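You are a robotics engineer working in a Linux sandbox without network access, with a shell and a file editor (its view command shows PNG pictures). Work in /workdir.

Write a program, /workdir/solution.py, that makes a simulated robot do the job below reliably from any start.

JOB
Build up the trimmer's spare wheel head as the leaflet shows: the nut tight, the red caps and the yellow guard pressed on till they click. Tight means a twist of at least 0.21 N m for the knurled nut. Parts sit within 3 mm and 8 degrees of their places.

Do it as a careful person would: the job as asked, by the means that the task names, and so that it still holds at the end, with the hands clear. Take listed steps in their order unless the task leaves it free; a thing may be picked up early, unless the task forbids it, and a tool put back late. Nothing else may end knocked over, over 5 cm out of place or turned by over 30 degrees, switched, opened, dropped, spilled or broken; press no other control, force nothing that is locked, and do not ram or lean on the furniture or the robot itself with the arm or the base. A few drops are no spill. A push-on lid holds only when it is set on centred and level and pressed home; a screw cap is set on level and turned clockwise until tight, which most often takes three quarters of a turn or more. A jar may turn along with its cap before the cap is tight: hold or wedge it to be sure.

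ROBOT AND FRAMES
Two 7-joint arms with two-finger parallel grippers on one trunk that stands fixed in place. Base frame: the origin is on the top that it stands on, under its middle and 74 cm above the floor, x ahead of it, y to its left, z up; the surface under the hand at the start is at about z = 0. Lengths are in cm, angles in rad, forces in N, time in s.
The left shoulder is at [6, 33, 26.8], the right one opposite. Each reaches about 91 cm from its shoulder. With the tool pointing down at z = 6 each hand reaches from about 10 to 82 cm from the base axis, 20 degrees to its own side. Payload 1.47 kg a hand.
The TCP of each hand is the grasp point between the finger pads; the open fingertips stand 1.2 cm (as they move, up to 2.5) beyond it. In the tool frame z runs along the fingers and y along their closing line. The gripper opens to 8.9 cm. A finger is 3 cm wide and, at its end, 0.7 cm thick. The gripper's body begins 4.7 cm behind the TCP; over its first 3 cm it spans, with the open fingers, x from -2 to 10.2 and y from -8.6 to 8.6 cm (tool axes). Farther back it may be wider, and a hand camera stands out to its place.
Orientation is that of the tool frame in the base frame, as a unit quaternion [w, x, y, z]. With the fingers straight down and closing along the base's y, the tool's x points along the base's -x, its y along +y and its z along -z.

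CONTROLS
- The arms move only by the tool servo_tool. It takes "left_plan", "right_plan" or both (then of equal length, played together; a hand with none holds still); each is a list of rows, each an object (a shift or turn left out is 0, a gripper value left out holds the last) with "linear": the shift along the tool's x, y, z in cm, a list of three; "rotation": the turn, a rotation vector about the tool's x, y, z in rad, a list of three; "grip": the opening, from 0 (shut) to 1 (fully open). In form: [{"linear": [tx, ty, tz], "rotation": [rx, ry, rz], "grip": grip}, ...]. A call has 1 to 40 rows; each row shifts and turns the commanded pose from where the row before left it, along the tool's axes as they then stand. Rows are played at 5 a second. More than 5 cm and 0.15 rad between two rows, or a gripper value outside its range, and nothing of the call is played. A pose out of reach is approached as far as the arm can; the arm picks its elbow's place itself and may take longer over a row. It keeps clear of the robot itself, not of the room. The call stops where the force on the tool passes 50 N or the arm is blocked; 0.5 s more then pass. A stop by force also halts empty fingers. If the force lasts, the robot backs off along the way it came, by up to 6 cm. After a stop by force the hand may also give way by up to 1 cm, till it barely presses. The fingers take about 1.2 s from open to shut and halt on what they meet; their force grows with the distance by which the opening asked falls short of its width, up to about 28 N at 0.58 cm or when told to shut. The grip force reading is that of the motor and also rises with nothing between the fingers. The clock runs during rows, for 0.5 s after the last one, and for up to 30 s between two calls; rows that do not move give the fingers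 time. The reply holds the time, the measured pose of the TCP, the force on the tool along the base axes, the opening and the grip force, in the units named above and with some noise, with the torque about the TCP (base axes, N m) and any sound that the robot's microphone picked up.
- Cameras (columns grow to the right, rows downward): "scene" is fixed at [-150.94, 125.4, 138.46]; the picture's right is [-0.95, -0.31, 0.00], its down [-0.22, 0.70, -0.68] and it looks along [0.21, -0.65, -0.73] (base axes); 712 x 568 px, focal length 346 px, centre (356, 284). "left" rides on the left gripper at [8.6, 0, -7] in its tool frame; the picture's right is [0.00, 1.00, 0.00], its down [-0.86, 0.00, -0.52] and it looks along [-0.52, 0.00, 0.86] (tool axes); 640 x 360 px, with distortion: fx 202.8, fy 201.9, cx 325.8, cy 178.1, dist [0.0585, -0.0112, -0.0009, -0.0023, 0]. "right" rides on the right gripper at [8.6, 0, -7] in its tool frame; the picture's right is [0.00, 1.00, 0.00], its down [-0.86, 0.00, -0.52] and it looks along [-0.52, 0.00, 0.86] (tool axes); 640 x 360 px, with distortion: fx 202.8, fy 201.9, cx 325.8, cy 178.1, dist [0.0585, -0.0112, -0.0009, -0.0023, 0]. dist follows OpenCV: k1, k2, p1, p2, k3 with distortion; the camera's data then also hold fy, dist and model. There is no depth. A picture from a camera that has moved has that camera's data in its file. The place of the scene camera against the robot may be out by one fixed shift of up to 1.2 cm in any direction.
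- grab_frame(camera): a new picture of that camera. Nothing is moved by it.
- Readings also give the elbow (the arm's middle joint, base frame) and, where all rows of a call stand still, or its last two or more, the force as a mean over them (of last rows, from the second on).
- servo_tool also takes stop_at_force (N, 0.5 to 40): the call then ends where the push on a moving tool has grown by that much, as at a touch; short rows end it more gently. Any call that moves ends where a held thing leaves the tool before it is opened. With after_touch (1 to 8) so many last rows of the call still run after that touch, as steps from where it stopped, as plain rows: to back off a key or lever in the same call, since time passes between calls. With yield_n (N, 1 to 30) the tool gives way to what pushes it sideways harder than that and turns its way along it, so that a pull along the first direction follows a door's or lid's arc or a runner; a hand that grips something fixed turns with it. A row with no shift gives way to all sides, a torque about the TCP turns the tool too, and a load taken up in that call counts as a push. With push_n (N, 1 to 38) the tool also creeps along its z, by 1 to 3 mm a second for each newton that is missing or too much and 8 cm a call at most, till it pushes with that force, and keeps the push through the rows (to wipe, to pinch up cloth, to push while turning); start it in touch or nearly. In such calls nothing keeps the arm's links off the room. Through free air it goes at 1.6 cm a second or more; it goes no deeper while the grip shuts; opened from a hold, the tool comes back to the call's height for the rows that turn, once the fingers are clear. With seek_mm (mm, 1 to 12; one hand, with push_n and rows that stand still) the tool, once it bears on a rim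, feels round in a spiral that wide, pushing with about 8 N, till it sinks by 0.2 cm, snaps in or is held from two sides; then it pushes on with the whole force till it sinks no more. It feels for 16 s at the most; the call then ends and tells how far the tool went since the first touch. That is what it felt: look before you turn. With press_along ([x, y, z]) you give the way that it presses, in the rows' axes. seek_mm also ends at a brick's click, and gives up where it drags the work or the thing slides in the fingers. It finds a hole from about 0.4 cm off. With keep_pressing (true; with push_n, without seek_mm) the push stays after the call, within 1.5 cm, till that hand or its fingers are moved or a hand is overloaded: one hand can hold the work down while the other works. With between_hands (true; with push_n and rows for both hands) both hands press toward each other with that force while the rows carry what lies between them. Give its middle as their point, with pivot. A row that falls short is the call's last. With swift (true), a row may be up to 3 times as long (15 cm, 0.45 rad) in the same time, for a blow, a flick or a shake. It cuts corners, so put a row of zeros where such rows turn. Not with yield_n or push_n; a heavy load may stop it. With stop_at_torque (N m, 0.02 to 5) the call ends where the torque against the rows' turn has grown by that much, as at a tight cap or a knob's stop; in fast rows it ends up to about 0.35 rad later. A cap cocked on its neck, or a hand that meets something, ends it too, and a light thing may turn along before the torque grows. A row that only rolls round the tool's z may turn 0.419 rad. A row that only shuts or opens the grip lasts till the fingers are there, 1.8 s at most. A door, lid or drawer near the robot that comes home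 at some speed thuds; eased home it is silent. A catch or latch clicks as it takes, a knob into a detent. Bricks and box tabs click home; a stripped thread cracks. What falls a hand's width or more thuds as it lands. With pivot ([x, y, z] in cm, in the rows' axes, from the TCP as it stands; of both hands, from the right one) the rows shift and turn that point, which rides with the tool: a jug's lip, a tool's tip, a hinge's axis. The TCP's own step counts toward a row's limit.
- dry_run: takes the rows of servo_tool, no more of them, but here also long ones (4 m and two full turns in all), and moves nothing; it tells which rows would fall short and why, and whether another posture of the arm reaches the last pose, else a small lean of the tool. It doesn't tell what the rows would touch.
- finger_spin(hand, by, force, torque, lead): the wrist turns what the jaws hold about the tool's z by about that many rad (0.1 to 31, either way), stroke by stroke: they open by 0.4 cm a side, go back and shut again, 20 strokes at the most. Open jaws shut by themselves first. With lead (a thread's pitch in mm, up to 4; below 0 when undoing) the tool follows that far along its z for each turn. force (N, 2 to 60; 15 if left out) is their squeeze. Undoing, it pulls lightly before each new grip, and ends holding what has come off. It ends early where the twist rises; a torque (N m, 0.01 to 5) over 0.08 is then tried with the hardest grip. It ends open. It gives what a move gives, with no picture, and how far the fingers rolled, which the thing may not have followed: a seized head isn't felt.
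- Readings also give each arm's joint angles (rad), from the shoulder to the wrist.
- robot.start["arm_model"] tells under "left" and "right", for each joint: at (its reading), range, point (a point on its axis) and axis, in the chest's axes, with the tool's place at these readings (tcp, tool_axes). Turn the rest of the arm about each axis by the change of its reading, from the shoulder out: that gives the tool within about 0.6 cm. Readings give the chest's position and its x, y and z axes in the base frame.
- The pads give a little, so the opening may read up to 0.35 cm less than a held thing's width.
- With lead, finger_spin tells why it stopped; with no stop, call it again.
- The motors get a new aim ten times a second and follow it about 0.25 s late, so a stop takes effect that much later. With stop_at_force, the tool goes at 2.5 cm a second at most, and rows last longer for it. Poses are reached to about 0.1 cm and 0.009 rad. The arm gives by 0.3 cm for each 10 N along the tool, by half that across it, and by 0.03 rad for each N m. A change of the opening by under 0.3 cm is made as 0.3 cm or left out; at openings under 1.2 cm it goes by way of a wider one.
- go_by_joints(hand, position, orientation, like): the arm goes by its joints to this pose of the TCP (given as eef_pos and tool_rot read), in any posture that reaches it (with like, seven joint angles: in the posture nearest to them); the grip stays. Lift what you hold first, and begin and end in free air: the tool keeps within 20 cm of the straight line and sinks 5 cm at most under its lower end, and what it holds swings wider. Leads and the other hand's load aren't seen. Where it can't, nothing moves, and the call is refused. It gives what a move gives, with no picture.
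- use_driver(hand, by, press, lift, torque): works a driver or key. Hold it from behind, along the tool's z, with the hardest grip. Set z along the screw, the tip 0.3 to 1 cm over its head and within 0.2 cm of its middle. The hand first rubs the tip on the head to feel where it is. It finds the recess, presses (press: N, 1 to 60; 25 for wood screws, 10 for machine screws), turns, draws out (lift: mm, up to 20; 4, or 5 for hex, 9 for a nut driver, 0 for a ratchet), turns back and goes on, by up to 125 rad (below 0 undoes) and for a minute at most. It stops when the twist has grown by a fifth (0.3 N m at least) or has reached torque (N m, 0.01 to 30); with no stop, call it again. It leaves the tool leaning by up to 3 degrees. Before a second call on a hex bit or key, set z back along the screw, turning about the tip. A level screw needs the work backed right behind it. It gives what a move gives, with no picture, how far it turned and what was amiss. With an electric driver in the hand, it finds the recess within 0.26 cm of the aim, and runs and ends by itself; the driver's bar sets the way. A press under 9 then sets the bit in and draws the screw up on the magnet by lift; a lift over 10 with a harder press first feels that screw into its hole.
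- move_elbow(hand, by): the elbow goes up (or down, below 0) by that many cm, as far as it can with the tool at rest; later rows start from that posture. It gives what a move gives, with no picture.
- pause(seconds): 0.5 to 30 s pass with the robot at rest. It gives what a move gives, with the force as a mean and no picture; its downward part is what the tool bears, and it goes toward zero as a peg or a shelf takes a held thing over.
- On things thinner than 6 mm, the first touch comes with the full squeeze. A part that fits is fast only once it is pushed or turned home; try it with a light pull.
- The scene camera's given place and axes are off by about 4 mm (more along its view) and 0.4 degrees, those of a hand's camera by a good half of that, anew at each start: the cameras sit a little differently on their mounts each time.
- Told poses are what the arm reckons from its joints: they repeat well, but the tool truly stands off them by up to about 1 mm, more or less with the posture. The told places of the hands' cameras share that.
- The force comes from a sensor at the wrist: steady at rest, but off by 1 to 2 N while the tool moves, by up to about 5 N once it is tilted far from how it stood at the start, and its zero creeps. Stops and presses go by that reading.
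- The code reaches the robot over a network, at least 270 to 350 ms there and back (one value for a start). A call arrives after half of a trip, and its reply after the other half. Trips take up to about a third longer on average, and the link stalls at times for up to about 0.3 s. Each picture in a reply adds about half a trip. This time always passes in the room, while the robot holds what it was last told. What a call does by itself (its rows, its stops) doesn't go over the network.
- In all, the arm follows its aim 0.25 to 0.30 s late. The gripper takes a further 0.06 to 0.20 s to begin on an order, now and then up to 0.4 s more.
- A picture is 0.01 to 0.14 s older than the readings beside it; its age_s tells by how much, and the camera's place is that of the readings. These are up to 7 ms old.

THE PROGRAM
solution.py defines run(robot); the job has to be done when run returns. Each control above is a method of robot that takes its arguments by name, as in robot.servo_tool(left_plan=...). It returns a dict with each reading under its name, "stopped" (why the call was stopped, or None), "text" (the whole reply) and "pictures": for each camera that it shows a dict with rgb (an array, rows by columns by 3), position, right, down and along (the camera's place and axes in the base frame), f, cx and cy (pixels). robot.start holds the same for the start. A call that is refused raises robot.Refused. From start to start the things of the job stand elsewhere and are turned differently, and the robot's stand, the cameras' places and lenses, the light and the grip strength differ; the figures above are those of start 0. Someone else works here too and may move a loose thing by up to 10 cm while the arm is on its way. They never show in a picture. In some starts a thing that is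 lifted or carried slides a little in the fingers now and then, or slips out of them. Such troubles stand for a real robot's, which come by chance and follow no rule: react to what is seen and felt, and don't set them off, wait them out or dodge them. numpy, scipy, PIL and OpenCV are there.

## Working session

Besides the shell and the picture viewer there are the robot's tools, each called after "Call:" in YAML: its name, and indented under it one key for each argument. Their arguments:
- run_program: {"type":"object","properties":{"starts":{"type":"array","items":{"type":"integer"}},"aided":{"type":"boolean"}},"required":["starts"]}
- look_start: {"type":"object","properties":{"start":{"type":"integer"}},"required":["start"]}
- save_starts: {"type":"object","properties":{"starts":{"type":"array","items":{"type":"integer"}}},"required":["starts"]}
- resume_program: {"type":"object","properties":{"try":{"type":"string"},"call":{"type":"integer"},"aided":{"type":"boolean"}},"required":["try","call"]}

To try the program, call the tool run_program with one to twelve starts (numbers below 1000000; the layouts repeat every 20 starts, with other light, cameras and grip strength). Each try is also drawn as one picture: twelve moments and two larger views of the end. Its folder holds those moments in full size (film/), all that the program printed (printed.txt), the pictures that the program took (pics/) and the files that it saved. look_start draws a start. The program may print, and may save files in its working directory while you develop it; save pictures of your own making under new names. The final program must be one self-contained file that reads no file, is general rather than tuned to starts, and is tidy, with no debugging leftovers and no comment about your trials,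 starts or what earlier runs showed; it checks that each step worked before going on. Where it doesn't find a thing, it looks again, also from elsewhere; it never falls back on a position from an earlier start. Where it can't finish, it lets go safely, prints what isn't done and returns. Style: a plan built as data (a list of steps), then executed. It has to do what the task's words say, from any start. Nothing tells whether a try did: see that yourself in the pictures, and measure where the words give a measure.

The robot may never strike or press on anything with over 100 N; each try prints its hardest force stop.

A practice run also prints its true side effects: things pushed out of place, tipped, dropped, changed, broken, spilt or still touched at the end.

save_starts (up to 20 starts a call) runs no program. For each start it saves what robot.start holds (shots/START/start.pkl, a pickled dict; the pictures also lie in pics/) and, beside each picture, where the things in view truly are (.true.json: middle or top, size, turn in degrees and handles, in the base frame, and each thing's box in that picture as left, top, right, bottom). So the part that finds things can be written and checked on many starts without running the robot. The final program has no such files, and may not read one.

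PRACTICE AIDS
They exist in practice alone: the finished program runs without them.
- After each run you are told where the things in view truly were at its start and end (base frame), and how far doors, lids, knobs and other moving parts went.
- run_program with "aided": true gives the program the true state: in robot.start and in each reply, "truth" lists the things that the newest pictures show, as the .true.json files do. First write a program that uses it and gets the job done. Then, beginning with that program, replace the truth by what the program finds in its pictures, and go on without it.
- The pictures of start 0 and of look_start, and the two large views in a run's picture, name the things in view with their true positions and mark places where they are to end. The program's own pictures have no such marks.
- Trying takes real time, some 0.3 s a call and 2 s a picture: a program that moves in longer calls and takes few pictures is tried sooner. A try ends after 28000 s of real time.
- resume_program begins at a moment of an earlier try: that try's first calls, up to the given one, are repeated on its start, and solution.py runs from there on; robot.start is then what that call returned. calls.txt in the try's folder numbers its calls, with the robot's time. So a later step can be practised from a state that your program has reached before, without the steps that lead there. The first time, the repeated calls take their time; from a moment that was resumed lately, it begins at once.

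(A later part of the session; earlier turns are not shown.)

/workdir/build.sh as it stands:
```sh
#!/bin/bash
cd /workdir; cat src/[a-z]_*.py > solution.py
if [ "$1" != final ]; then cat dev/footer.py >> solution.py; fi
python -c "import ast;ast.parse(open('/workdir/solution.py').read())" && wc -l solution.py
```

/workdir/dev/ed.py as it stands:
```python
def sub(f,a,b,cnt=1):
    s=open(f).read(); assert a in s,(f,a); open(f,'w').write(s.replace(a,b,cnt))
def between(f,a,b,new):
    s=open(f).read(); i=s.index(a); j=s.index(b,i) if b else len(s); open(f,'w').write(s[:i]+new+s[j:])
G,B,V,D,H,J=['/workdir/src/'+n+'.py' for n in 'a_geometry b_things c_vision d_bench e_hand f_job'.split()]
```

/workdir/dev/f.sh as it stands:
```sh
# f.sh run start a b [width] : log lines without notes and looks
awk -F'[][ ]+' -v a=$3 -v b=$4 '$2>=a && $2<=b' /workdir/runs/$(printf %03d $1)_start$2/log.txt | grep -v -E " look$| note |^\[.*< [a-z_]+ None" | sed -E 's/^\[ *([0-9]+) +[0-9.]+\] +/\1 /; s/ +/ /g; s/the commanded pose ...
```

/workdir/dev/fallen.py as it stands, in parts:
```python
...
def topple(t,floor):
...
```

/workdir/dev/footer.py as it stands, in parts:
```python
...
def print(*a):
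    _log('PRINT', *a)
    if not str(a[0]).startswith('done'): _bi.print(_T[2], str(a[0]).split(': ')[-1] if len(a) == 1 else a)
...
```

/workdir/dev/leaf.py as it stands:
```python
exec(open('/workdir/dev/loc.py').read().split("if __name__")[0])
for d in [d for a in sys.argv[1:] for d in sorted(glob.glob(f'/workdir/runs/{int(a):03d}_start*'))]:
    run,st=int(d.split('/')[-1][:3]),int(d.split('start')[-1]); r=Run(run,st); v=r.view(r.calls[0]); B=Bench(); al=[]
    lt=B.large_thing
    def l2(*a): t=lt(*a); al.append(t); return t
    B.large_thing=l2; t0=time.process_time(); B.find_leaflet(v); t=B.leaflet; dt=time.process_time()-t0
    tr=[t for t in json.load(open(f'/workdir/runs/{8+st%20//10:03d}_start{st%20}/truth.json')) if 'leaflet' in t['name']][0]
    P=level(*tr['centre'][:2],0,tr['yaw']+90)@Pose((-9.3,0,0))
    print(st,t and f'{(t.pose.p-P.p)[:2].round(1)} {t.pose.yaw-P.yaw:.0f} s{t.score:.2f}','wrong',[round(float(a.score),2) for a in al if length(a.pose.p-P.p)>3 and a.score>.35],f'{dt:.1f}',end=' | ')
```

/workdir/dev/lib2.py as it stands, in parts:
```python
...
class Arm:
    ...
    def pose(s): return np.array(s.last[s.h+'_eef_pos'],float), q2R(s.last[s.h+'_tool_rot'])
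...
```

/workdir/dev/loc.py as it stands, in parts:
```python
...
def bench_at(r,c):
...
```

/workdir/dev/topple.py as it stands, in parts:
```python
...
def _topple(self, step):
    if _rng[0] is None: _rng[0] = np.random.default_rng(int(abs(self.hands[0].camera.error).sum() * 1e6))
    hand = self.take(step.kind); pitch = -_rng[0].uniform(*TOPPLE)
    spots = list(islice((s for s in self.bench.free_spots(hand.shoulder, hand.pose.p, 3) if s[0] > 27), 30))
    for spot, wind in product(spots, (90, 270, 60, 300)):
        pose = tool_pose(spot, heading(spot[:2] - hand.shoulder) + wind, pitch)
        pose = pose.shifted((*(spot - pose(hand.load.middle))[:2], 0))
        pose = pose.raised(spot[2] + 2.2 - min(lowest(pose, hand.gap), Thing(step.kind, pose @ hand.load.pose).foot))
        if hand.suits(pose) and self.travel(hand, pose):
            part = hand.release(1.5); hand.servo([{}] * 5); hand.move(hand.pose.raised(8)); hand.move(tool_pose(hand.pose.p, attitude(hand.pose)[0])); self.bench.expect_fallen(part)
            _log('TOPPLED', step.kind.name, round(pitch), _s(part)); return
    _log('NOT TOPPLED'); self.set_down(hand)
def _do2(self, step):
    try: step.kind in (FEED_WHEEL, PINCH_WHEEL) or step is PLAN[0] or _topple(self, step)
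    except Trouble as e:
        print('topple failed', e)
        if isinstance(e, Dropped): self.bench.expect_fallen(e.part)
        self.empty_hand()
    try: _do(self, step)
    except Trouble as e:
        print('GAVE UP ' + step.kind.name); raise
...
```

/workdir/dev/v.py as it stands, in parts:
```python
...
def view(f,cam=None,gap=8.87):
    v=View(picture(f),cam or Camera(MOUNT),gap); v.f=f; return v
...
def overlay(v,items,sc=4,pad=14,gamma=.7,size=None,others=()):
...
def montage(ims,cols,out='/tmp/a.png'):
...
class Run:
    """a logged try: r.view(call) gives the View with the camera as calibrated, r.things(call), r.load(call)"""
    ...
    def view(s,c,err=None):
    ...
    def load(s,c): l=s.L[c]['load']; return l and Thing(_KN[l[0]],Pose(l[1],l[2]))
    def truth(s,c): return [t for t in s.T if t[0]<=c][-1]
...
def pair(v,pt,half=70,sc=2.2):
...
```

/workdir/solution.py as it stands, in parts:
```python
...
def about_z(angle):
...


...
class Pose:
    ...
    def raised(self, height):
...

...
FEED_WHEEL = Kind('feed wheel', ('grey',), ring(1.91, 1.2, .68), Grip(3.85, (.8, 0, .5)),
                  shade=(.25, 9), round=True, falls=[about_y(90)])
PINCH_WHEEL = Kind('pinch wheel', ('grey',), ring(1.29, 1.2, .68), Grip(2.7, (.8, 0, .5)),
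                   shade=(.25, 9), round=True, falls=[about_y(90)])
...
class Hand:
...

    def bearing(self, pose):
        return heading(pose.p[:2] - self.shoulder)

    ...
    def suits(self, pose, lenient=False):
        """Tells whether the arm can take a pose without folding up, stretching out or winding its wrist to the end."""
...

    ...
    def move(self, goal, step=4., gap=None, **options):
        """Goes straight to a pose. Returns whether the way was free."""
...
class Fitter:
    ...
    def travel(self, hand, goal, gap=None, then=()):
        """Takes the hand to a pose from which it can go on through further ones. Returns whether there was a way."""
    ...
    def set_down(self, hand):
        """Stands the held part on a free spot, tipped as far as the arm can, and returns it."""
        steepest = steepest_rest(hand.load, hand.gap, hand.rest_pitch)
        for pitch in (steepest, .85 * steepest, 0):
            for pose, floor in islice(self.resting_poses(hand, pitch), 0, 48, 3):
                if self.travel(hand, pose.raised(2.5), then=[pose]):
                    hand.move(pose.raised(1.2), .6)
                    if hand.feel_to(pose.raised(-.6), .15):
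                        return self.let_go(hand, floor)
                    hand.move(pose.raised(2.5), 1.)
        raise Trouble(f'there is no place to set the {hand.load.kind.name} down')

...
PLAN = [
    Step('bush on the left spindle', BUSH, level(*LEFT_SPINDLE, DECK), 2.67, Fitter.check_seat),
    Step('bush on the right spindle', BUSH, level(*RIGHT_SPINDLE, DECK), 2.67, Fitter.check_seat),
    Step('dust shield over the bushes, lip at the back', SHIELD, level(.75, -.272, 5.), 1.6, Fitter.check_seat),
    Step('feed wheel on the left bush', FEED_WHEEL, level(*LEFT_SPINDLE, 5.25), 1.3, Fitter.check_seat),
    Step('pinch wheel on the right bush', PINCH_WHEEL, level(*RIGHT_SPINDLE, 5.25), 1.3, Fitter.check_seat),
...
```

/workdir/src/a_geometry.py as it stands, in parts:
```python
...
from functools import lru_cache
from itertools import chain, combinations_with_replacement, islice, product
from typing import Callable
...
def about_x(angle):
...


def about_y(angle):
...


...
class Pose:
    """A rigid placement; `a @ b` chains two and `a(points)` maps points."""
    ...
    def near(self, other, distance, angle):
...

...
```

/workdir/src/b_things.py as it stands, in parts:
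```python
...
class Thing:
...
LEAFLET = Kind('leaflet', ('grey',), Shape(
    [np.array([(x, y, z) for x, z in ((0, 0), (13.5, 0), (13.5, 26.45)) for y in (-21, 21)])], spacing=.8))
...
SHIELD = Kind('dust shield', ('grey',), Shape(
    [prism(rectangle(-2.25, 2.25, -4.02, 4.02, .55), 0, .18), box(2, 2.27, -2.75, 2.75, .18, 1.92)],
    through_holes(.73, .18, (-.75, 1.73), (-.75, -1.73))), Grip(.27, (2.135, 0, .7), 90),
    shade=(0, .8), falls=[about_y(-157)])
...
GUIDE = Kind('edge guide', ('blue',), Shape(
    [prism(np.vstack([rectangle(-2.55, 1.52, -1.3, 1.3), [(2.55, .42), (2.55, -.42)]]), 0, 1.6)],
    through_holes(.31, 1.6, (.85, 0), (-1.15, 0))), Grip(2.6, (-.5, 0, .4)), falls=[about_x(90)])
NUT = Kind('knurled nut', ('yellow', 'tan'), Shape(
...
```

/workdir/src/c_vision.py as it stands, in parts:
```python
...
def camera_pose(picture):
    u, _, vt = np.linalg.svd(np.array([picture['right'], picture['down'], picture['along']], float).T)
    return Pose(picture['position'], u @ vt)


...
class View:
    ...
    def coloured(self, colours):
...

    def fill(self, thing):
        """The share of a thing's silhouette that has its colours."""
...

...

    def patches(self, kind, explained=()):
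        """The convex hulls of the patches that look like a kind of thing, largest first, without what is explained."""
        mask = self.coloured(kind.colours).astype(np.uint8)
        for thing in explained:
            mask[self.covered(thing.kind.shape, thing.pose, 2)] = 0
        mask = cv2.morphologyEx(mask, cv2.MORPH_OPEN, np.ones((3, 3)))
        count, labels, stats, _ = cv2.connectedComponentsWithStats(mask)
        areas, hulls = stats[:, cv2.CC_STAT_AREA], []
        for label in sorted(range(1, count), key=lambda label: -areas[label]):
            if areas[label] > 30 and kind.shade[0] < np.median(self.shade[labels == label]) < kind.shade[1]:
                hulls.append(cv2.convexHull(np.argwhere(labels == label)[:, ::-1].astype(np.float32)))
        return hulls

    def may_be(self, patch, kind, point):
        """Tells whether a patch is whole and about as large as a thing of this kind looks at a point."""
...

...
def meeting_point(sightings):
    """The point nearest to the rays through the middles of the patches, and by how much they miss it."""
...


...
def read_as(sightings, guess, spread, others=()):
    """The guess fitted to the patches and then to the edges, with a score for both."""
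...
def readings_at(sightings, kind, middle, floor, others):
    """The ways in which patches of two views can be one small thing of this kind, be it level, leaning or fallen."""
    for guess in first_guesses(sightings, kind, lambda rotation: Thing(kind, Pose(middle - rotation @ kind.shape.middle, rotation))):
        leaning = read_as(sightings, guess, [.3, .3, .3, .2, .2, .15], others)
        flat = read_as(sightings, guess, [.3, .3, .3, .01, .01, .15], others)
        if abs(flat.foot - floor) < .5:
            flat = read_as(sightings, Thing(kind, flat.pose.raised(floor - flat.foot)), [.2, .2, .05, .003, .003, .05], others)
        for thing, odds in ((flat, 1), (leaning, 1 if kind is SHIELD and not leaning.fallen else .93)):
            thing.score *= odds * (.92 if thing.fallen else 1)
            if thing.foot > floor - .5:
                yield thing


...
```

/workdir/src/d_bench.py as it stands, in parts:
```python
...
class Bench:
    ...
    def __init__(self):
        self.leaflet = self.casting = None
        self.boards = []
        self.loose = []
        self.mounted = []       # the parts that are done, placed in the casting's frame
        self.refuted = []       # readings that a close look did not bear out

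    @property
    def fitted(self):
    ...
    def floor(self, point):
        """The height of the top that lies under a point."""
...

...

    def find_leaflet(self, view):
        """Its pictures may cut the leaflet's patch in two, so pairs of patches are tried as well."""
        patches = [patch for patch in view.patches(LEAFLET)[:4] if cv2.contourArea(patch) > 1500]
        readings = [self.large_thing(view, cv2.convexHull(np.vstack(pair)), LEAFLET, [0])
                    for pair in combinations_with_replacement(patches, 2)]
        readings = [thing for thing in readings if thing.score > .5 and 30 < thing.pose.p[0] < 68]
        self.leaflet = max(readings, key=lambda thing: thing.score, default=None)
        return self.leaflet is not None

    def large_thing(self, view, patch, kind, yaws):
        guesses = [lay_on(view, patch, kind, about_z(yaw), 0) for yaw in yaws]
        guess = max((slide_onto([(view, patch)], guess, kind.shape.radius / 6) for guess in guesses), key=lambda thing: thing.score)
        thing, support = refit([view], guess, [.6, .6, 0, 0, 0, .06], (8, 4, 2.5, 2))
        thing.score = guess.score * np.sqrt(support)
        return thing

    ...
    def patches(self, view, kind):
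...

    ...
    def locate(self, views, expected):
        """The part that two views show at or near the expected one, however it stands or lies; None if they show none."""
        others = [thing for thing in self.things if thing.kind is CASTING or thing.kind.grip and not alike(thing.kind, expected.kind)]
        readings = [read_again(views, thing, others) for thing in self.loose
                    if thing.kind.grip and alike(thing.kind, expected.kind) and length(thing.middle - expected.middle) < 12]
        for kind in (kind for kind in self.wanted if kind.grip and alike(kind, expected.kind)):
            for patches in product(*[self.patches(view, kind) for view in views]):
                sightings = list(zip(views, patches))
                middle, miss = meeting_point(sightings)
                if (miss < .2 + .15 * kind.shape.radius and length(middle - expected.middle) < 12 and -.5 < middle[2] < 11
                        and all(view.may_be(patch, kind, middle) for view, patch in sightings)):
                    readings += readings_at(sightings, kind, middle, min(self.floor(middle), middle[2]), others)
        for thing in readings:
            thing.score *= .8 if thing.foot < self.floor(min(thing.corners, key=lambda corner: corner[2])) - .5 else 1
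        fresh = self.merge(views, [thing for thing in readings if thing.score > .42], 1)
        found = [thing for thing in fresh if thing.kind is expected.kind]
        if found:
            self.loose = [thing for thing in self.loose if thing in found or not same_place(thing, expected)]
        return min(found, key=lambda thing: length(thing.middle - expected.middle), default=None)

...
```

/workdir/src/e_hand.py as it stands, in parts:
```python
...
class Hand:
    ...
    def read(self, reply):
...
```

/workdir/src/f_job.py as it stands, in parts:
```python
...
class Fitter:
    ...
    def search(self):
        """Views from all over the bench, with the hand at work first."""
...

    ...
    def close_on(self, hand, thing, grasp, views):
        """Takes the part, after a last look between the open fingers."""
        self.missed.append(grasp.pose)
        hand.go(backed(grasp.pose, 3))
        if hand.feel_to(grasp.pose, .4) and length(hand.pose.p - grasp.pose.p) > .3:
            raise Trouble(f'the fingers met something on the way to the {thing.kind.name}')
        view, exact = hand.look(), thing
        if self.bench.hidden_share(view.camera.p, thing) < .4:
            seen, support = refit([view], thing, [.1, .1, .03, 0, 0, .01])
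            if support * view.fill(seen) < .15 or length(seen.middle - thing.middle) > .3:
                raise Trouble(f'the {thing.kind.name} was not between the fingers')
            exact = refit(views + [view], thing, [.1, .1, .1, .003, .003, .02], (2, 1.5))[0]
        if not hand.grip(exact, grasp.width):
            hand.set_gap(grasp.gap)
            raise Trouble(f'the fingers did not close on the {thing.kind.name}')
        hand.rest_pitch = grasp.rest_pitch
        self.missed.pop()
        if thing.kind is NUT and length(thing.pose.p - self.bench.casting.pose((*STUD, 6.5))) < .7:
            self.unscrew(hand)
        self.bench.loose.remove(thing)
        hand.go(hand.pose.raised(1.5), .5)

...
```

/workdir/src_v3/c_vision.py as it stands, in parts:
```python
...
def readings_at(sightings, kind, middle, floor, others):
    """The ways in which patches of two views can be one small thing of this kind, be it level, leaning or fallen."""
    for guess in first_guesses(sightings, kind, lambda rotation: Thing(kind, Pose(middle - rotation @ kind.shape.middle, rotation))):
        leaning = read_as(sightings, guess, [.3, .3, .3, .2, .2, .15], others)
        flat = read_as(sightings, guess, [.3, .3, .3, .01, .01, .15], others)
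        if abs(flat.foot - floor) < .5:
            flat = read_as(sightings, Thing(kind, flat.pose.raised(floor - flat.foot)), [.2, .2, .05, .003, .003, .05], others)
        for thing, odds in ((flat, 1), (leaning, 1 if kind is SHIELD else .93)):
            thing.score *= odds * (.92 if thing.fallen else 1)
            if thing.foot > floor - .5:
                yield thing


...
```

```bash
cd /workdir; python - <<'E'
exec(open('dev/ed.py').read())
sub(V,"def patches(self, kind, explained=()):","def patches(self, kind, explained=(), least_shade=0.):")
sub(V,"        mask = self.coloured(kind.colours).astype(np.uint8)\n        for thing in explained","        mask = (self.coloured(kind.colours) & (self.shade >= least_shade)).astype(np.uint8)\n        for thing in explained")
between(D,"    def find_leaflet(self, view):","    def large_thing(",'''    def find_leaflet(self, view):
        """Its pictures cut the leaflet's white into pieces, so the largest of these are tried together."""
        pieces = [patch for patch in view.patches(LEAFLET, least_shade=1.1)[:5] if cv2.contourArea(patch) > 300]
        readings = [self.large_thing(view, cv2.convexHull(np.vstack(some)), LEAFLET, [0])
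                    for count in (1, 2, 3) for some in combinations(pieces, count)]
        readings = [thing for thing in readings if thing.score > .5 and 30 < thing.pose.p[0] < 68]
        self.leaflet = max(readings, key=lambda thing: thing.score, default=None)
        return self.leaflet is not None

''')
sub(G,"combinations_with_replacement","combinations")
E
python dev/leaf.py 13 14 15 18 19
```

```text
0 [ 0.2 -0.4] 0 s0.75 wrong [] 0.2 | 3 [-0.2 -0.1] -0 s0.81 wrong [0.5] 0.1 | 7 [-0. -0.] -0 s0.65 wrong [] 0.2 | 40 [ 0.3 -0. ] 0 s0.82 wrong [0.35, 0.35] 0.2 | 41 [-0.  -0.4] 1 s0.69 wrong [0.37, 0.42] 0.1 | 42 [ 0.1 -0.4] 0 s0.70 wrong [] 0.0 | 43 [-0.1 -0.2] -0 s0.59 wrong [0.39] 0.1 | 46 [ 0.1 -0. ] -1 s0.77 wrong [] 0.2 | 47 [ 0.6 -0.3] 0 s0.67 wrong [] 0.2 | 54 [ 0.1 -0.2] 0 s0.70 wrong [] 0.1 | 56 [-0.3  0.2] 0 s0.68 wrong [0.4] 0.1 | 61 [ 0.1 -0. ] -0 s0.74 wrong [0.37, 0.37] 0.1 | 62 [ 0.  -0.5] 1 s0.67 wrong [] 0.0 | 63 [0.2 0. ] 0 s0.79 wrong [0.52] 0.1 | 65 [-0.1 -0. ] 0 s0.64 wrong [] 0.0 | 67 [ 0.4 -0.3] -0 s0.79 wrong [] 0.2 | 70 [-0.1 -0.6] -0 s0.72 wrong [] 0.0 | 71 [0.5 0.1] 0 s0.65 wrong [] 0.0 | 73 [-0.1  0.1] 0 s0.70 wrong [] 0.0 | 74 [ 0.  -0.2] -0 s0.74 wrong [] 0.1 | 75 [ 0.3 -0.5] 0 s0.81 wrong [] 0.1 | 78 [-0.3 -0.1] -0 s0.73 wrong [0.51] 0.0 | 79 [-0.1 -0.1] 0 s0.71 wrong [] 0.1 | 80 [0.1 0.3] -1 s0.64 wrong [0.38] 0.2 | 81 [ 0.3 -0.1] -0 s0.66 wrong [0.4] 0.1 | 84 [ 0.4 -0. ] -0 s0.70 wrong [0.42] 0.1 | 87 [ 0.1 -0. ] -0 s0.64 wrong [] 0.2 | 89 [0.2 0.1] -0 s0.72 wrong [0.35] 0.1 | 92 [0.2 0. ] -0 s0.79 wrong [0.38, 0.51] 0.1 | 102 [0.5 0.3] -0 s0.71 wrong [] 0.0 | 104 [ 0.2 -0. ] -0 s0.79 wrong [0.39] 0.2 | 105 [-0.1  0.4] 0 s0.59 wrong [] 0.0 | 107 [-0.5  0.4] -0 s0.74 wrong [] 0.1 | 109 [ 0.3 -0.1] -0 s0.77 wrong [] 0.1 | 111 [ 0.1 -0.1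] 0 s0.64 wrong [] 0.0 | 113 [-0.2 -0.1] 0 s0.69 wrong [] 0.1 | 118 [-0.1 -0. ] -1 s0.69 wrong [0.48] 0.0 | 
```

```bash
cd /workdir; sed -i 's/if thing.score > .5 and 30 </if thing.score > .45 and 30 </' src/d_bench.py; dev/f.sh 19 104 190 217 190 | grep -v servo; dev/f.sh 19 109 190 199 190 | grep -v "servo"; cat > /tmp/c3.py <<'E'
exec(open('/workdir/dev/loc.py').read().split("if __name__")[0])
ims=[]
for run,st,c0 in ((19,104,200),(19,104,212),(19,109,181),(19,111,205)):
    r=Run(run,st); cs=[c for c in r.calls if c<c0][-2:]
    B=bench_at(r,cs[0]); vs=[r.view(c) for c in cs]; B.loose=[t for t in B.loose if t.kind is not SHIELD]
    tr=[t for t in r.truth(cs[1])[6] if t[0]=='dust shield'][0]; print(tr)
    exp=Thing(SHIELD,Pose(np.array(tr[1])-[0,0,1]))
    mg=B.merge
    def merge(views,rs,b):
        print([(round(t.pose.tilt),round(t.pose.yaw),round(float(t.foot),2),round(float(t.score),2)) for t in sorted(rs,key=lambda t:-t.score)[:8]]); return mg(views,rs,b)
    B.merge=merge
    f=B.locate(vs,exp)
    if c0 in (200,181):
        for v in vs: ims+=[overlay(v,[(SHIELD.shape,f.pose)],size=300,gamma=.5)]
        v=r.view([c for c in r.calls if c>c0][0]);  ims+=[overlay(v,[(SHIELD.shape,f.pose)],size=300,gamma=.5)]
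montage(ims,3)
E
python /tmp/c3.py
```

```text
198 < inspect [<dust shield [ 34.913 -40.777 1.138] y154.0 t156.6 s0.66> [v195 v198]] cpu3.9 
200 > close_on [right <dust shield [ 34.913 -40.777 1.138] y154.0 t156.6 s0.66> G(T([ 35.57 -41.07 2.3 ] y156.0 l[ -0. -20.]) gap8.9 sd-72False c0.5) [v195 v198]]
203 refit close_on <dust shield [ 34.719 -40.808 1.179] y154.5 t156.6 s0.66> d [-0.194 -0.031 0.042] [-0. 0. 0.4] sup0.58 fill [0.13]
203 PRINT dust shield over the bushes, lip at the back: the dust shield was not between the fingers
203 > empty_hand []
204 > inspect [right <dust shield [ 34.913 -40.777 1.138] y154.0 t156.6 s0.66>]
210 < inspect [<dust shield [ 34.985 -40.844 0.916] y-23.9 t21.9 s0.58> [v207 v210]] cpu2.5 
212 > close_on [right <dust shield [ 34.985 -40.844 0.916] y-23.9 t21.9 s0.58> G(T([ 35.72 -41.15 4.66] y-113.9 l[21.9 -0.3]) gap1.9 sd0True c0.8) [v207 v210]]
215 refit close_on <dust shield [ 34.964 -40.811 0.845] y-24.3 t21.9 s0.58> d [-0.021 0.034 -0.071] [-0. -0. -0.4] sup0.49 fill [0.89]
215 refit close_on <dust shield [ 34.956 -40.827 0.851] y-24.2 t22.0 s0.58> d [-0.029 0.017 -0.065] [-0. -0.1 -0.3] sup0.44 fill [0.82, 0.92, 0.89]
217 PRINT dust shield over the bushes, lip at the back: the fingers did not close on the dust shield
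217 > empty_hand []
194 < inspect [<dust shield [26.546 46.354 1.116] y-150.9 t157.3 s0.67> [v191 v194]] cpu2.7 
196 > close_on [left <dust shield [26.546 46.354 1.116] y-150.9 t157.3 s0.67> G(T([27.17 46.69 2.31] y-151.7 l[ -0. -20.]) gap8.9 sd-72False c0.8) [v191 v194]]
199 refit close_on <dust shield [26.649 46.42 1.134] y-150.8 t157.3 s0.67> d [0.102 0.066 0.019] [-0. 0. 0.1] sup0.33 fill [0.1]
199 PRINT dust shield over the bushes, lip at the back: the dust shield was not between the fingers
199 > empty_hand []
('dust shield', [35.3, -41.0, 0.2], 66.0, 158)
[(157, 154, 0.05, 0.66), (156, 153, 0.04, 0.62), (23, -24, -0.05, 0.58), (21, 156, 0.13, 0.56), (6, -24, 0.04, 0.48), (0, -24, -0.04, 0.46), (1, -24, -0.04, 0.46)]
('dust shield', [35.3, -41.0, 0.2], 66.0, 158)
[(22, -24, 0.06, 0.58), (22, -24, 0.06, 0.58), (157, 155, -0.01, 0.53), (157, 155, -0.01, 0.52)]
('dust shield', [26.9, 46.5, 0.2], 118.0, 158)
[(22, 28, 0.03, 0.59), (22, 29, 0.02, 0.59), (156, -152, -0.04, 0.52), (156, -152, -0.04, 0.52)]
('dust shield', [38.8, 50.1, 0.2], 123.0, 158)
[(23, 35, 0.11, 0.64), (23, 35, 0.11, 0.64), (23, 35, 0.11, 0.64), (158, -146, 0.08, 0.56), (158, -146, 0.08, 0.56), (158, -146, 0.1, 0.52), (1, 34, 0.09, 0.49), (1, 34, 0.09, 0.49)]
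```

View /tmp/a.png

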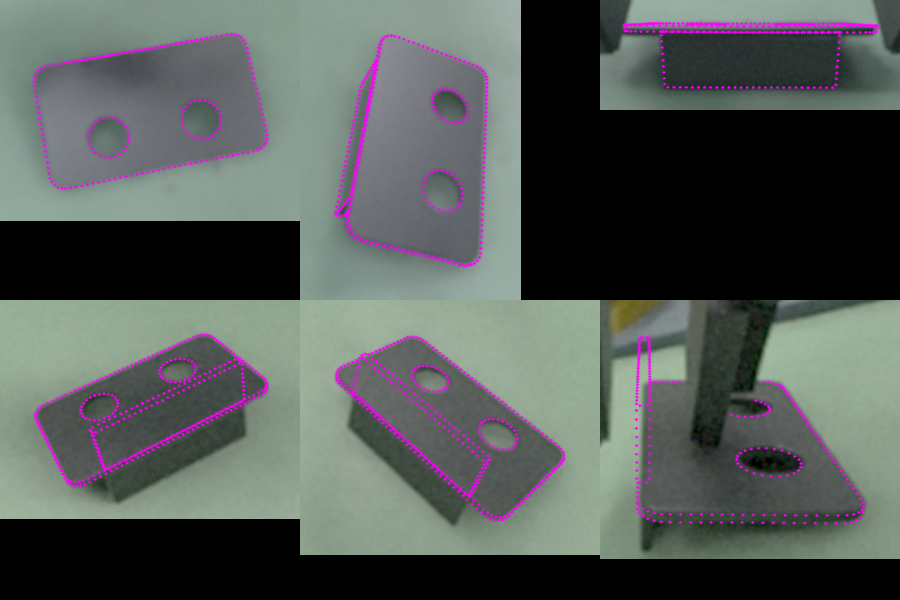

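```bash
cd /workdir; python - <<'E'
exec(open('dev/ed.py').read())
sub(V,"(leaning, 1 if kind is SHIELD and not leaning.fallen else .93)):\n            thing.score *= odds * (.92 if thing.fallen else 1)",
"(leaning, 1 if kind is SHIELD else .93)):\n            thing.score *= odds * (.92 if thing.fallen else .8 if thing.pose.tilt > 18 else 1)")
sub(V,"        flat = read_as(sightings, guess, [.3, .3, .3, .01, .01, .15], others)","        flat = read_as(sightings, guess, [.3, .3, .3, .01, .01, .15], others)")
sub(D,"        self.refuted = []       # readings that a close look did not bear out\n","        self.refuted = []       # readings that a close look did not bear out\n        self.doubted = []       # readings on which a grasp failed\n")
between(D,"        for thing in readings:\n            thing.score *= .8 if","        found = [thing for thing in fresh",'''        readings = [thing for thing in readings if thing.score > .42]
        for thing in readings:
            sunk = thing.foot < self.floor(min(thing.corners, key=lambda corner: corner[2])) - .5
            thing.score *= .8 ** sunk * .87 ** sum(thing.pose.near(other.pose, 1.5, 20) for other in self.doubted)
        fresh = self.merge(views, readings, 1)
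''')
sub(J,"        self.missed.append(grasp.pose)\n","        self.missed.append(grasp.pose)\n        self.bench.doubted.append(thing)\n")
sub(J,"        self.missed.pop()\n","        self.missed.pop()\n        self.bench.doubted.pop()\n")
sub(J,"support * view.fill(seen) < .15","support * max(view.fill(seen), .5) < .15")
E
python /tmp/c3.py; dev/f.sh 19 118 219 226 260;  dev/f.sh 19 118 578 586 200 | grep -v servo; dev/f.sh 19 105 486 640 200 | grep -E "inspect|PRINT"; dev/f.sh 19 102 636 645 230
```

```text
('dust shield', [35.3, -41.0, 0.2], 66.0, 158)
[(157, 154, 0.05, 0.66), (156, 153, 0.04, 0.66), (6, -24, 0.04, 0.48), (23, -24, -0.05, 0.47), (0, -24, -0.04, 0.46), (1, -24, -0.04, 0.46), (21, 156, 0.13, 0.45)]
('dust shield', [35.3, -41.0, 0.2], 66.0, 158)
[(157, 155, -0.01, 0.53), (157, 155, -0.01, 0.52), (22, -24, 0.06, 0.46), (22, -24, 0.06, 0.46)]
('dust shield', [26.9, 46.5, 0.2], 118.0, 158)
[(156, -152, -0.04, 0.52), (156, -152, -0.04, 0.52), (22, 28, 0.03, 0.47), (22, 29, 0.02, 0.47)]
('dust shield', [38.8, 50.1, 0.2], 123.0, 158)
[(158, -146, 0.1, 0.56), (158, -146, 0.08, 0.56), (158, -146, 0.08, 0.56), (23, 35, 0.11, 0.51), (23, 35, 0.11, 0.51), (23, 35, 0.11, 0.51), (1, 34, 0.09, 0.49), (1, 34, 0.09, 0.49)]
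219 l servo 3 T([35.41 24.34 6.11] y92.0 l[ 4. -0.8]) F [-0.1, -0.2, -1.6] gap 0.26 j [ 1.2 0.5 -1.1 1.2] 
221 l servo 4 T([35.42 24.38 13.73] y92.0 l[ 4. -0.8]) F [-0.4, 0.0, -1.6] gap 0.26 j [ 1.4 0.4 -1.3 1.4] 
222 l servo 13 P([43.58 46.6 13.79] y106.6 t99.5) F [-0.4, 0.0, -1.1] gap 0.26 j [-0.9 1. 0.1 0.4] 
223 l servo 3 P([43.38 46.66 7.59] y106.5 t99.6) F [-0.4, 0.1, -0.9] gap 0.26 j [-1. 1.2 0.2 0.4] ['the left wrist leant on something, up to 57 N', 'stops so far: 1', 'stopped in row 3 (left hand): the arm was blocked; 
224 l servo 3 P([43.52 46.61 13.8 ] y106.5 t99.6) F [0.1, -0.3, -1.4] gap 0.26 j [-1.1 1.1 0.3 0.5] ['stops so far: 1']
224 PRINT topple failed the left hand did not get through
224 > empty_hand []
225 l servo 1 P([43.53 46.58 13.83] y106.5 t99.6) F [0.2, 0.3, -0.9] gap 0.26 j [-1.1 1.1 0.3 0.5] ['stops so far: 1']
225 > set_down [left]
580 < inspect [<knurled nut [ 29.273 -27.511 0.885] y-0.1 t0.3 s0.74> [v577 v580]] cpu3.3 
582 > close_on [right <knurled nut [ 29.273 -27.511 0.885] y-0.1 t0.3 s0.74> G(T([ 29.29 -27.51 3.89] y149.9 l[ 0.1 -0.3]) gap4.4 sd0True c0.2) [v577 v580]]
585 refit close_on <knurled nut [ 29.209 -27.554 0.887] y-0.1 t0.3 s0.74> d [-0.064 -0.042 0.002] [-0. -0. 0.] sup0.03 fill [0.0]
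585 PRINT knurled nut tight on the stud: the knurled nut was not between the fingers
585 > empty_hand []
586 > inspect [right <knurled nut [ 29.273 -27.511 0.885] y-0.1 t0.3 s0.74>]
492 PRINT edge guide on stud and dowel, point to the wheels: no edge guide was where it had been seen
499 > inspect [left <edge guide [32.383 40.682 0. ] y85.7 t0.0 s0.54>]
505 PRINT edge guide on stud and dowel, point to the wheels: no edge guide was where it had been seen
562 > inspect [left <edge guide [31.056 40.722 0. ] y111.5 t0.0 s0.36>]
570 PRINT edge guide on stud and dowel, point to the wheels: no edge guide was where it had been seen
625 > inspect [left <edge guide [31.348 40.004 0. ] y111.2 t0.0 s0.22>]
633 < inspect [<edge guide [31.588 39.005 2.617] y112.8 t90.5 s0.65> [v630 v633]] cpu1.3 
636 l servo 3 T([35.12 59.13 6.16] y-50.9 l[ 0.8 -0.4]) F [-0.5, 0.8, -0.6] gap 5.6 j [-0.4 0.1 -0.4 1.5] 
636 > set_on [left yellow guard pressed on t]
638 l servo 20 T([32.6 12.07 14.45] y180.0 l[0.3 0. ]) F [-0.6, 0.9, -0.5] gap 5.6 j [ 0.6 -0.3 0.1 0.6] 
639 l servo 2 T([32.58 12.08 12.79] y-180.0 l[0.1 0.1]) F [-0.7, 0.5, -0.4] gap 5.6 j [ 0.6 -0.3 0.1 0.6] 
639 > check_hold [left]
640 refit check_hold <finger guard [31.737 12.108 8.139] y0.1 t8.6 s1.00> d [ 0.583 -0.037 0.007] [-0.6 8.6 -0.1] sup0.33 fill [0.74]
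640 PRINT yellow guard pressed on the rear pins: the finger guard slid in the fingers
640 > empty_hand []
641 l servo 1 T([32.55 12.11 13.5 ] y180.0 l[-0.5 -0. ]) F [-0.6, 0.7, -0.5] gap 5.6 j [ 0.6 -0.3 0.1 0.6] 
641 > set_down [left]
643 l servo 19 T([42.47 57.04 7.07] y-102.5 l[0.5 0.1]) F [-0.7, 0.4, -0.2] gap 5.45 j [-0.1 0.2 -0.5 0.7] 
644 l servo 3 T([42.5 57.09 6.98] y-102.5 l[0.2 0. ]) F [-0.6, 0.8, -0.2] gap 1.08 j [-0.1 0.2 -0.5 0.7] ['stopped in row 1 (left hand): the held thing left the tool; 
644 PRINT yellow guard pressed on the rear pins: the finger guard slipped out of the fingers
644 > empty_hand []
645 l servo 4 T([42.45 57.09 11. ] y-102.5 l[0.2 0. ]) F [-0.6, 0.7, 0.1] gap 0.0 j [-0.1 0.1 -0.5 0.7] 
645 > inspect [left <finger guard [42.171 55.909 0. ] y77.5 t0.0 s1.00>]
```

```bash
cd /workdir; grep -h "leant\|blocked" runs/019*/log.txt | cut -c1-200; cat > /tmp/c6.py <<'E'
exec(open('/workdir/dev/loc.py').read().split("if __name__")[0])
ims=[]; r=Run(19,105)
for c0 in (492,505,570,633):
    cs=[c for c in r.calls if c<=c0][-2:]
    B=bench_at(r,cs[0]); vs=[r.view(c) for c in cs]
    tr=[t for t in r.truth(cs[1])[6] if t[0]=='edge guide'][0]; print(tr)
    exp=Thing(GUIDE,Pose(np.array(tr[1])-[0,0,1]))
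    for ps in product(*[B.patches(v,GUIDE) for v in vs]):
        sg=list(zip(vs,ps)); m,miss=meeting_point(sg); print(m,round(miss,2),[v.may_be(p,GUIDE,m) for v,p in sg],[(round(t.pose.tilt),round(t.pose.yaw),round(float(t.foot),2),round(float(t.score),2)) for t in readings_at(sg,GUIDE,m,0,[])])
    if c0 in (492,570):
        for v in vs: ims+=pair(v,tr[1],half=50,sc=2)
montage(ims,4)
E
python /tmp/c6.py
```

```text
[223  374.0]    l servo 3  P([43.38 46.66  7.59] y106.5 t99.6) F [-0.4, 0.1, -0.9] gap 0.26 j [-1.   1.2  0.2  0.4] ['the left wrist leant on something, up to 57 N', 'stops so far: 1', 'stopped in row
[336  561.9]    l servo 3  P([26.76 48.1   7.68] y120.8 t99.6) F [0.7, -0.2, 0.1] gap 1.68 j [ 1.4 -1.1 -2.7  0.4] ['the left wrist leant on something, up to 32 N', 'stops so far: 2', 'stopped in row 
[337  563.4]    l servo 3  P([26.62 48.22 13.66] y120.3 t99.9) F [0.4, -0.2, -0.4] gap 1.68 j [ 1.4 -0.9 -2.7  0.4] ['the left wrist leant on something, up to 6 N', 'stops so far: 2']
[638 1217.3]    l servo 3  P([30.72 48.4  15.97] y116.9 t83.0) F [0.3, 0.5, 0.7] gap 5.61 j [ 1.4 -1.2 -2.5  0.5] ['the left wrist leant on something, up to 41 N', 'hardest press of base, trunk or arm
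('edge guide', [32.0, 38.2, 2.6], -157.0, 90)
[31.919 38.451  2.641] 0.03 [np.True_, np.True_] [(0, -66, 1.36, 0.26), (25, -67, 1.1, 0.22), (0, 111, 1.62, 0.28), (23, 113, 1.15, 0.24), (0, -15, 1.39, 0.26), (22, -15, 0.81, 0.19), (0, 167, 1.53, 0.24), (28, 165, 0.78, 0.21), (0, 2, 0.75, 0.27), (27, 5, 0.11, 0.23), (90, -179, 1.63, 0.21), (101, 147, 0.44, 0.28), (90, 3, 0.94, 0.18), (79, 27, 0.11, 0.25), (90, 165, 1.22, 0.2), (70, 147, 0.61, 0.26), (90, -40, 1.14, 0.15), (94, -38, 1.01, 0.16), (90, 92, 1.91, 0.17), (66, 84, 0.73, 0.24)]
('edge guide', [32.0, 38.2, 2.6], -157.0, 90)
[32.052 38.301  2.908] 0.08 [np.True_, np.True_] [(0, 42, 1.22, 0.25), (17, 39, 0.49, 0.25), (0, -141, 1.47, 0.22), (2, -140, 1.37, 0.21), (0, 6, 1.78, 0.24), (29, -8, 0.85, 0.23), (0, -158, 2.09, 0.25), (26, -159, 0.8, 0.18), (0, 42, 1.27, 0.24), (22, 19, 0.69, 0.19), (90, -149, 1.57, 0.23), (85, -158, 1.21, 0.28), (90, 35, 1.4, 0.22), (96, 59, 0.44, 0.25), (90, -139, 1.63, 0.22), (86, -159, 1.19, 0.27), (90, 35, 1.5, 0.21), (98, 56, 0.45, 0.25), (90, -141, 1.38, 0.24), (85, -161, 1.14, 0.28)]
('edge guide', [32.0, 38.2, 2.6], -157.0, 90)
[31.825 38.37   2.76 ] 0.01 [np.True_, np.True_] [(0, -141, 0.6, 0.23), (15, -139, 0.55, 0.23), (0, 21, 1.8, 0.22), (14, 21, 0.8, 0.24), (0, -158, 1.32, 0.26), (46, -177, -0.38, 0.24), (0, -1, 1.35, 0.21), (44, -2, 0.31, 0.27), (0, 40, 1.12, 0.22), (7, 42, 0.9, 0.21), (90, 34, 1.07, 0.18), (82, -4, 0.3, 0.3), (90, -146, 0.96, 0.17), (97, -83, -0.03, 0.32), (90, 18, 0.61, 0.17), (90, -168, 1.21, 0.16), (104, 124, -0.45, 0.3), (90, 74, 1.2, 0.15)]
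('edge guide', [32.0, 38.2, 2.6], -157.0, 90)
[31.837 38.355  2.764] 0.01 [np.True_, np.True_] [(0, -142, 1.3, 0.21), (39, -133, 0.19, 0.27), (0, 20, 1.62, 0.22), (45, -5, 0.32, 0.27), (0, -139, 0.7, 0.21), (42, -134, 0.64, 0.23), (0, -2, 1.33, 0.22), (41, -17, 0.59, 0.23), (0, 43, 1.3, 0.22), (37, 51, 0.12, 0.26), (90, -142, 1.19, 0.15), (98, -78, 0.02, 0.31), (90, 38, 1.31, 0.16), (81, -2, 0.59, 0.28), (90, 7, 0.9, 0.19), (90, 113, 0.05, 0.65), (90, -174, 0.98, 0.17), (107, 109, -0.45, 0.3), (90, 76, 1.29, 0.18), (107, 12, 0.22, 0.21)]
```

View /tmp/a.png

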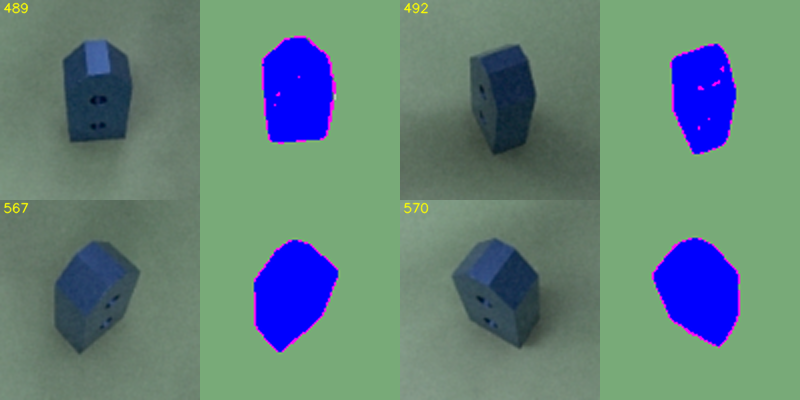

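```bash
cd /workdir; python - <<'E'
exec(open('dev/ed.py').read())
sub(B,"falls=[about_x(90)])","falls=[about_x(90), about_y(-90)])")
import cv2,glob,numpy as np
ims=[]
for L in range(20):
    f=glob.glob(f'runs/{8+L//10:03d}_start{L}/pics/000_scene.png')[0]; im=cv2.imread(f)
    import json; d=json.load(open(f[:-4]+'.json')); P=np.array(d['position']); R=np.array([d['right'],d['down'],d['along']]).T
    q=(np.array([30,0,0])-P)@R; c=(q[:2]/q[2]*d['f']+[d['cx'],d['cy']]).astype(int)
    im=cv2.copyMakeBorder(im,200,200,200,200,0); x,y=c+200; im=im[y-95:y+105,x-140:x+140].copy(); cv2.putText(im,str(L),(3,14),0,.5,(0,255,255),1); ims.append(im)
cv2.imwrite('/tmp/a.png',np.vstack([np.hstack(ims[i:i+5]) for i in range(0,20,5)]))
E
```

```text
(no output)
```

View /tmp/a.png

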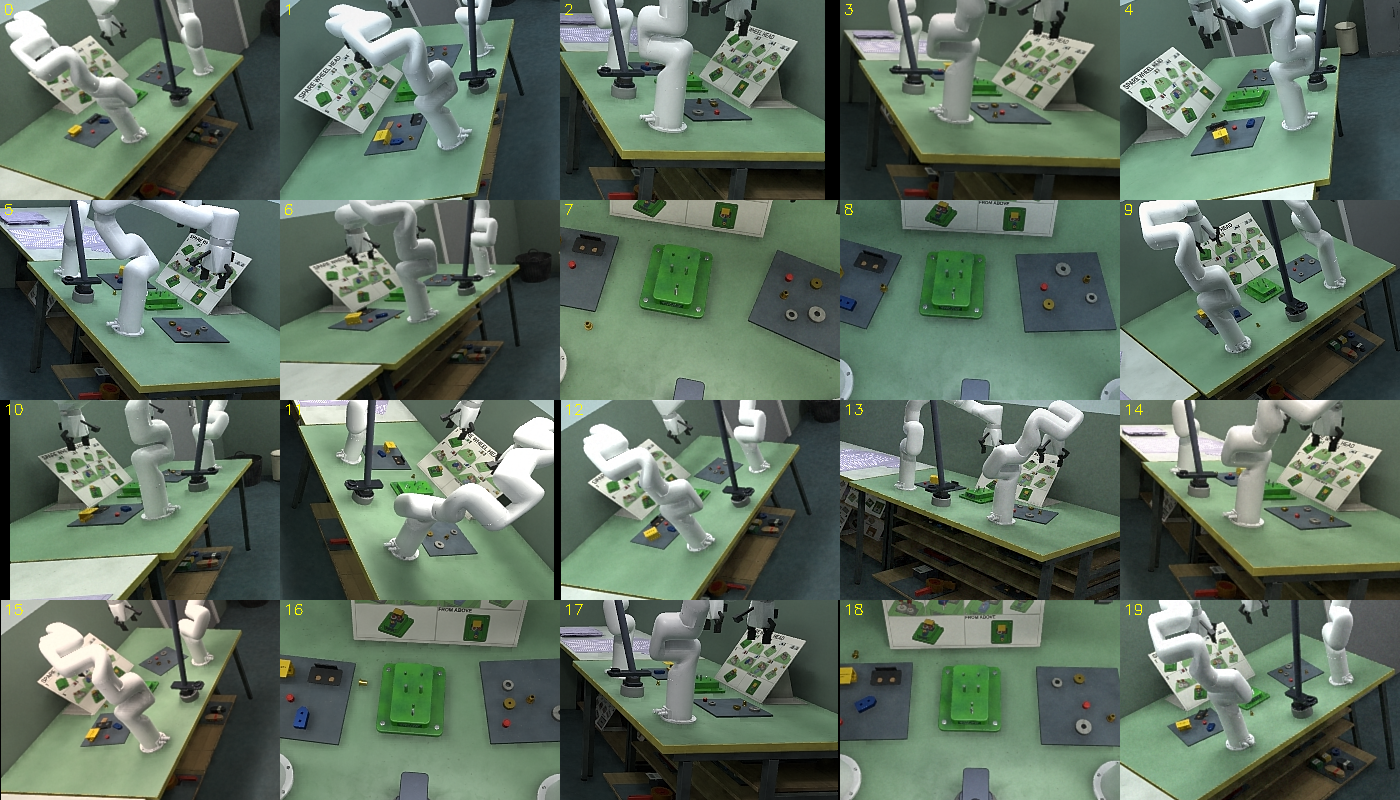

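```bash
cd /workdir; cat dev/kin.py | head -30; grep -n "" runs/019_start118/calls.txt | sed -n '232,236p' | cut -c1-300; python - <<'E'
import pickle
s=pickle.load(open('/workdir/shots/0/start.pkl','rb'))
print(s['arm_model']['left'])
E
```

```text
import numpy as np, pickle
from scipy.spatial.transform import Rotation as Rot
from scipy.optimize import least_squares
import sys; sys.path.insert(0,'dev')
from lib1 import down
S=pickle.load(open('shots/0/start.pkl','rb'))
def rod(a,t):
    K=np.array([[0,-a[2],a[1]],[a[2],0,-a[0]],[-a[1],a[0],0]]); return np.eye(3)+np.sin(t)*K+(1-np.cos(t))*K@K
class Kin:
    def __init__(s,h):
        m=S['arm_model'][h]; s.q0=np.array(m['at']); s.lim=np.array(m['range']); s.P=np.array(m['point'])+[0,0,26.8]; s.A=np.array(m['axis']); s.A/=np.linalg.norm(s.A,axis=1)[:,None]
        s.t=np.array(m['tcp'])+[0,0,26.8]; s.R=np.array(m['tool_axes']).T
    def fk(s,q):
        R=np.eye(3); t=np.zeros(3); P=[];A=[]
        for i in range(7):
            P.append(R@s.P[i]+t); A.append(R@s.A[i]); r=rod(s.A[i],q[i]-s.q0[i]); t=t+R@(s.P[i]-r@s.P[i]); R=R@r
        return R@s.t+t,R@s.R,np.array(P),np.array(A)
    def ik(s,p,R,q,w=0.0):
        def f(q):
            a,b,_,_=s.fk(q); return np.r_[a-p,30*Rot.from_matrix(b@R.T).as_rotvec()]
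        def J(q):
            a,b,P,A=s.fk(q); return np.r_[np.cross(A,a-P).T,30*A.T]
        r=least_squares(f,np.clip(q,s.lim[:,0]+.06,s.lim[:,1]-.06),J,bounds=(s.lim[:,0]+.05,s.lim[:,1]-.05),max_nfev=60)
        return r.x,np.linalg.norm(r.fun)
if __name__=='__main__':
    K=Kin('left'); rng=np.random.default_rng(0)
    for r in (10,13,15,17,19,21,24):
        for pitch in (0,-10,-20):
            sols=[]
            for i in range(30):
232:232 389.0 s dry_run
233:233 390.3 s servo_tool
234:234 392.4 s servo_tool
235:235 392.7 s grab_frame
236:236 393.3 s dry_run
{'at': [1.15419, -0.43197, -0.74752, 2.0375, -0.29112, 1.43606, -2.64697], 'range': [[-3.05433, 3.05433], [-2.02458, 2.05949], [-3.05433, 3.05433], [-0.05236, 3.15905], [-3.05433, 3.05433], [-1.65806, 3.10669], [-3.05433, 3.05433]], 'point': [[6.0, 33.0, 0.0], [6.0, 33.0, 0.0], [1.04, 44.22, 26.61], [5.72, 42.46, 28.22], [37.52, 27.83, 30.98], [37.52, 27.83, 30.98], [44.21, 24.22, 21.27]], 'axis': [[0.0, 0.0, -1.0], [0.9145, 0.4047, 0.0], [0.1694, -0.3828, -0.9082], [0.4209, 0.8613, -0.2846], [-0.8721, 0.4705, 0.1345], [0.4748, 0.8801, -0.0001], [0.0002, 0.0, 1.0]], 'slides': [False, False, False, False, False, False, False], 'tcp': [44.2, 24.22, 6.29], 'tool_axes': [[-1.0, 0.0002, 0.0002], [0.0002, 1.0, 0.0], [-0.0002, 0.0, -1.0]]}
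```

```bash
cd /workdir; python - <<'E'
import re,glob,numpy as np
out=[]
for f in glob.glob('runs/01[2-9]*/log.txt'):
    for l in open(f):
        m=re.search(r" ([lr]) servo \d+ \{'stop_at_force': 4\} T\(\[(.*?)\] y(\S+) l\[(.*?)\]\).* j \[(.*?)\]",l)
        if m:
            p=[float(x) for x in m[2].split()]; a=np.radians(float(m[4].split()[1])); j7=float(m[5].split()[3])
            if a>.7: out.append((round(p[2]+24.7*np.cos(a)-7.6*np.cos(j7)*np.sin(a),1),round(np.degrees(a)),j7,p[:2]))
out.sort(); print(len(out),out[:8])
E
```

```text
41 [(np.float64(4.4), 70, 0.1, [37.44, 47.25]), (np.float64(5.6), 68, -0.1, [32.13, 47.71]), (np.float64(12.1), 69, -1.6, [36.09, 39.77]), (np.float64(12.1), 70, -1.6, [36.08, 39.77]), (np.float64(12.7), 68, -1.6, [31.44, -45.2]), (np.float64(13.5), 69, -1.8, [39.75, 41.39]), (np.float64(13.6), 69, -1.8, [33.65, 41.35]), (np.float64(14.0), 68, -1.8, [36.13, -31.29])]
```

```bash
cd /workdir; python - <<'E'
exec(open('dev/ed.py').read())
sub(H,"    def bearing(self, pose):",'''    def wrist_at(self, pose):
        """Where the wrist's housing, which stands off the tool's axis, would be at a pose near the present one."""
        return pose(about_z(180 + self.side * self.last_joint) @ (7.6, 0, -24.7))

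    def bearing(self, pose):''')
sub(J,'''                if self.travel(hand, pose.raised(2.5), then=[pose]):
                    hand.move(pose.raised(1.2), .6)
''','''                if self.travel(hand, pose.raised(4), then=[pose]) and hand.wrist_at(pose)[2] > 8.5:
                    hand.move(pose.raised(1.2), 1.)
''')
sub(J,"hand.move(pose.raised(2.5), 1.)","hand.move(pose.raised(4), 1.)")
T='dev/topple.py'
sub(T,"if hand.suits(pose) and self.travel(hand, pose):","if hand.suits(pose) and self.travel(hand, pose.raised(7), then=[pose]) and hand.wrist_at(pose)[2] > 8.5:\n            hand.move(pose)")
sub(T,"step.kind in (FEED_WHEEL, PINCH_WHEEL) or step is PLAN[0] or","step.kind not in KINDS or")
E
python dev/fallen.py 1 3 guide; python dev/fallen.py 1 3 shield; ./build.sh; cat dev/topple.py >> solution.py; echo "TOPPLE = (76, 98); KINDS = (SHIELD, GUIDE); del PLAN[3:7]; del PLAN[4:]" >> solution.py
```

```text
edge guide 9 [ 27. -36.] t90 90>90 22>0 ok 2s
edge guide 10 [28. 53.] t90 22>0 ok 1s
edge guide 1 [16. 52.] t90 22>0 ok 1s
edge guide 14 [14. 15.] t90 90>90 22>0 ok 2s
edge guide 7 [ 45. -46.] t90 22>0 ok 1s
edge guide 12 [ 27. -43.] t90 22>0 ok 1s
dust shield 9 [47. 51.] t158 70>0 ok 1s
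dust shield 10 [16. 52.] t158 70>0 ok 1s
dust shield 5 [33. 46.] t158 158>158 70>0 ok 1s
1720 solution.py
```

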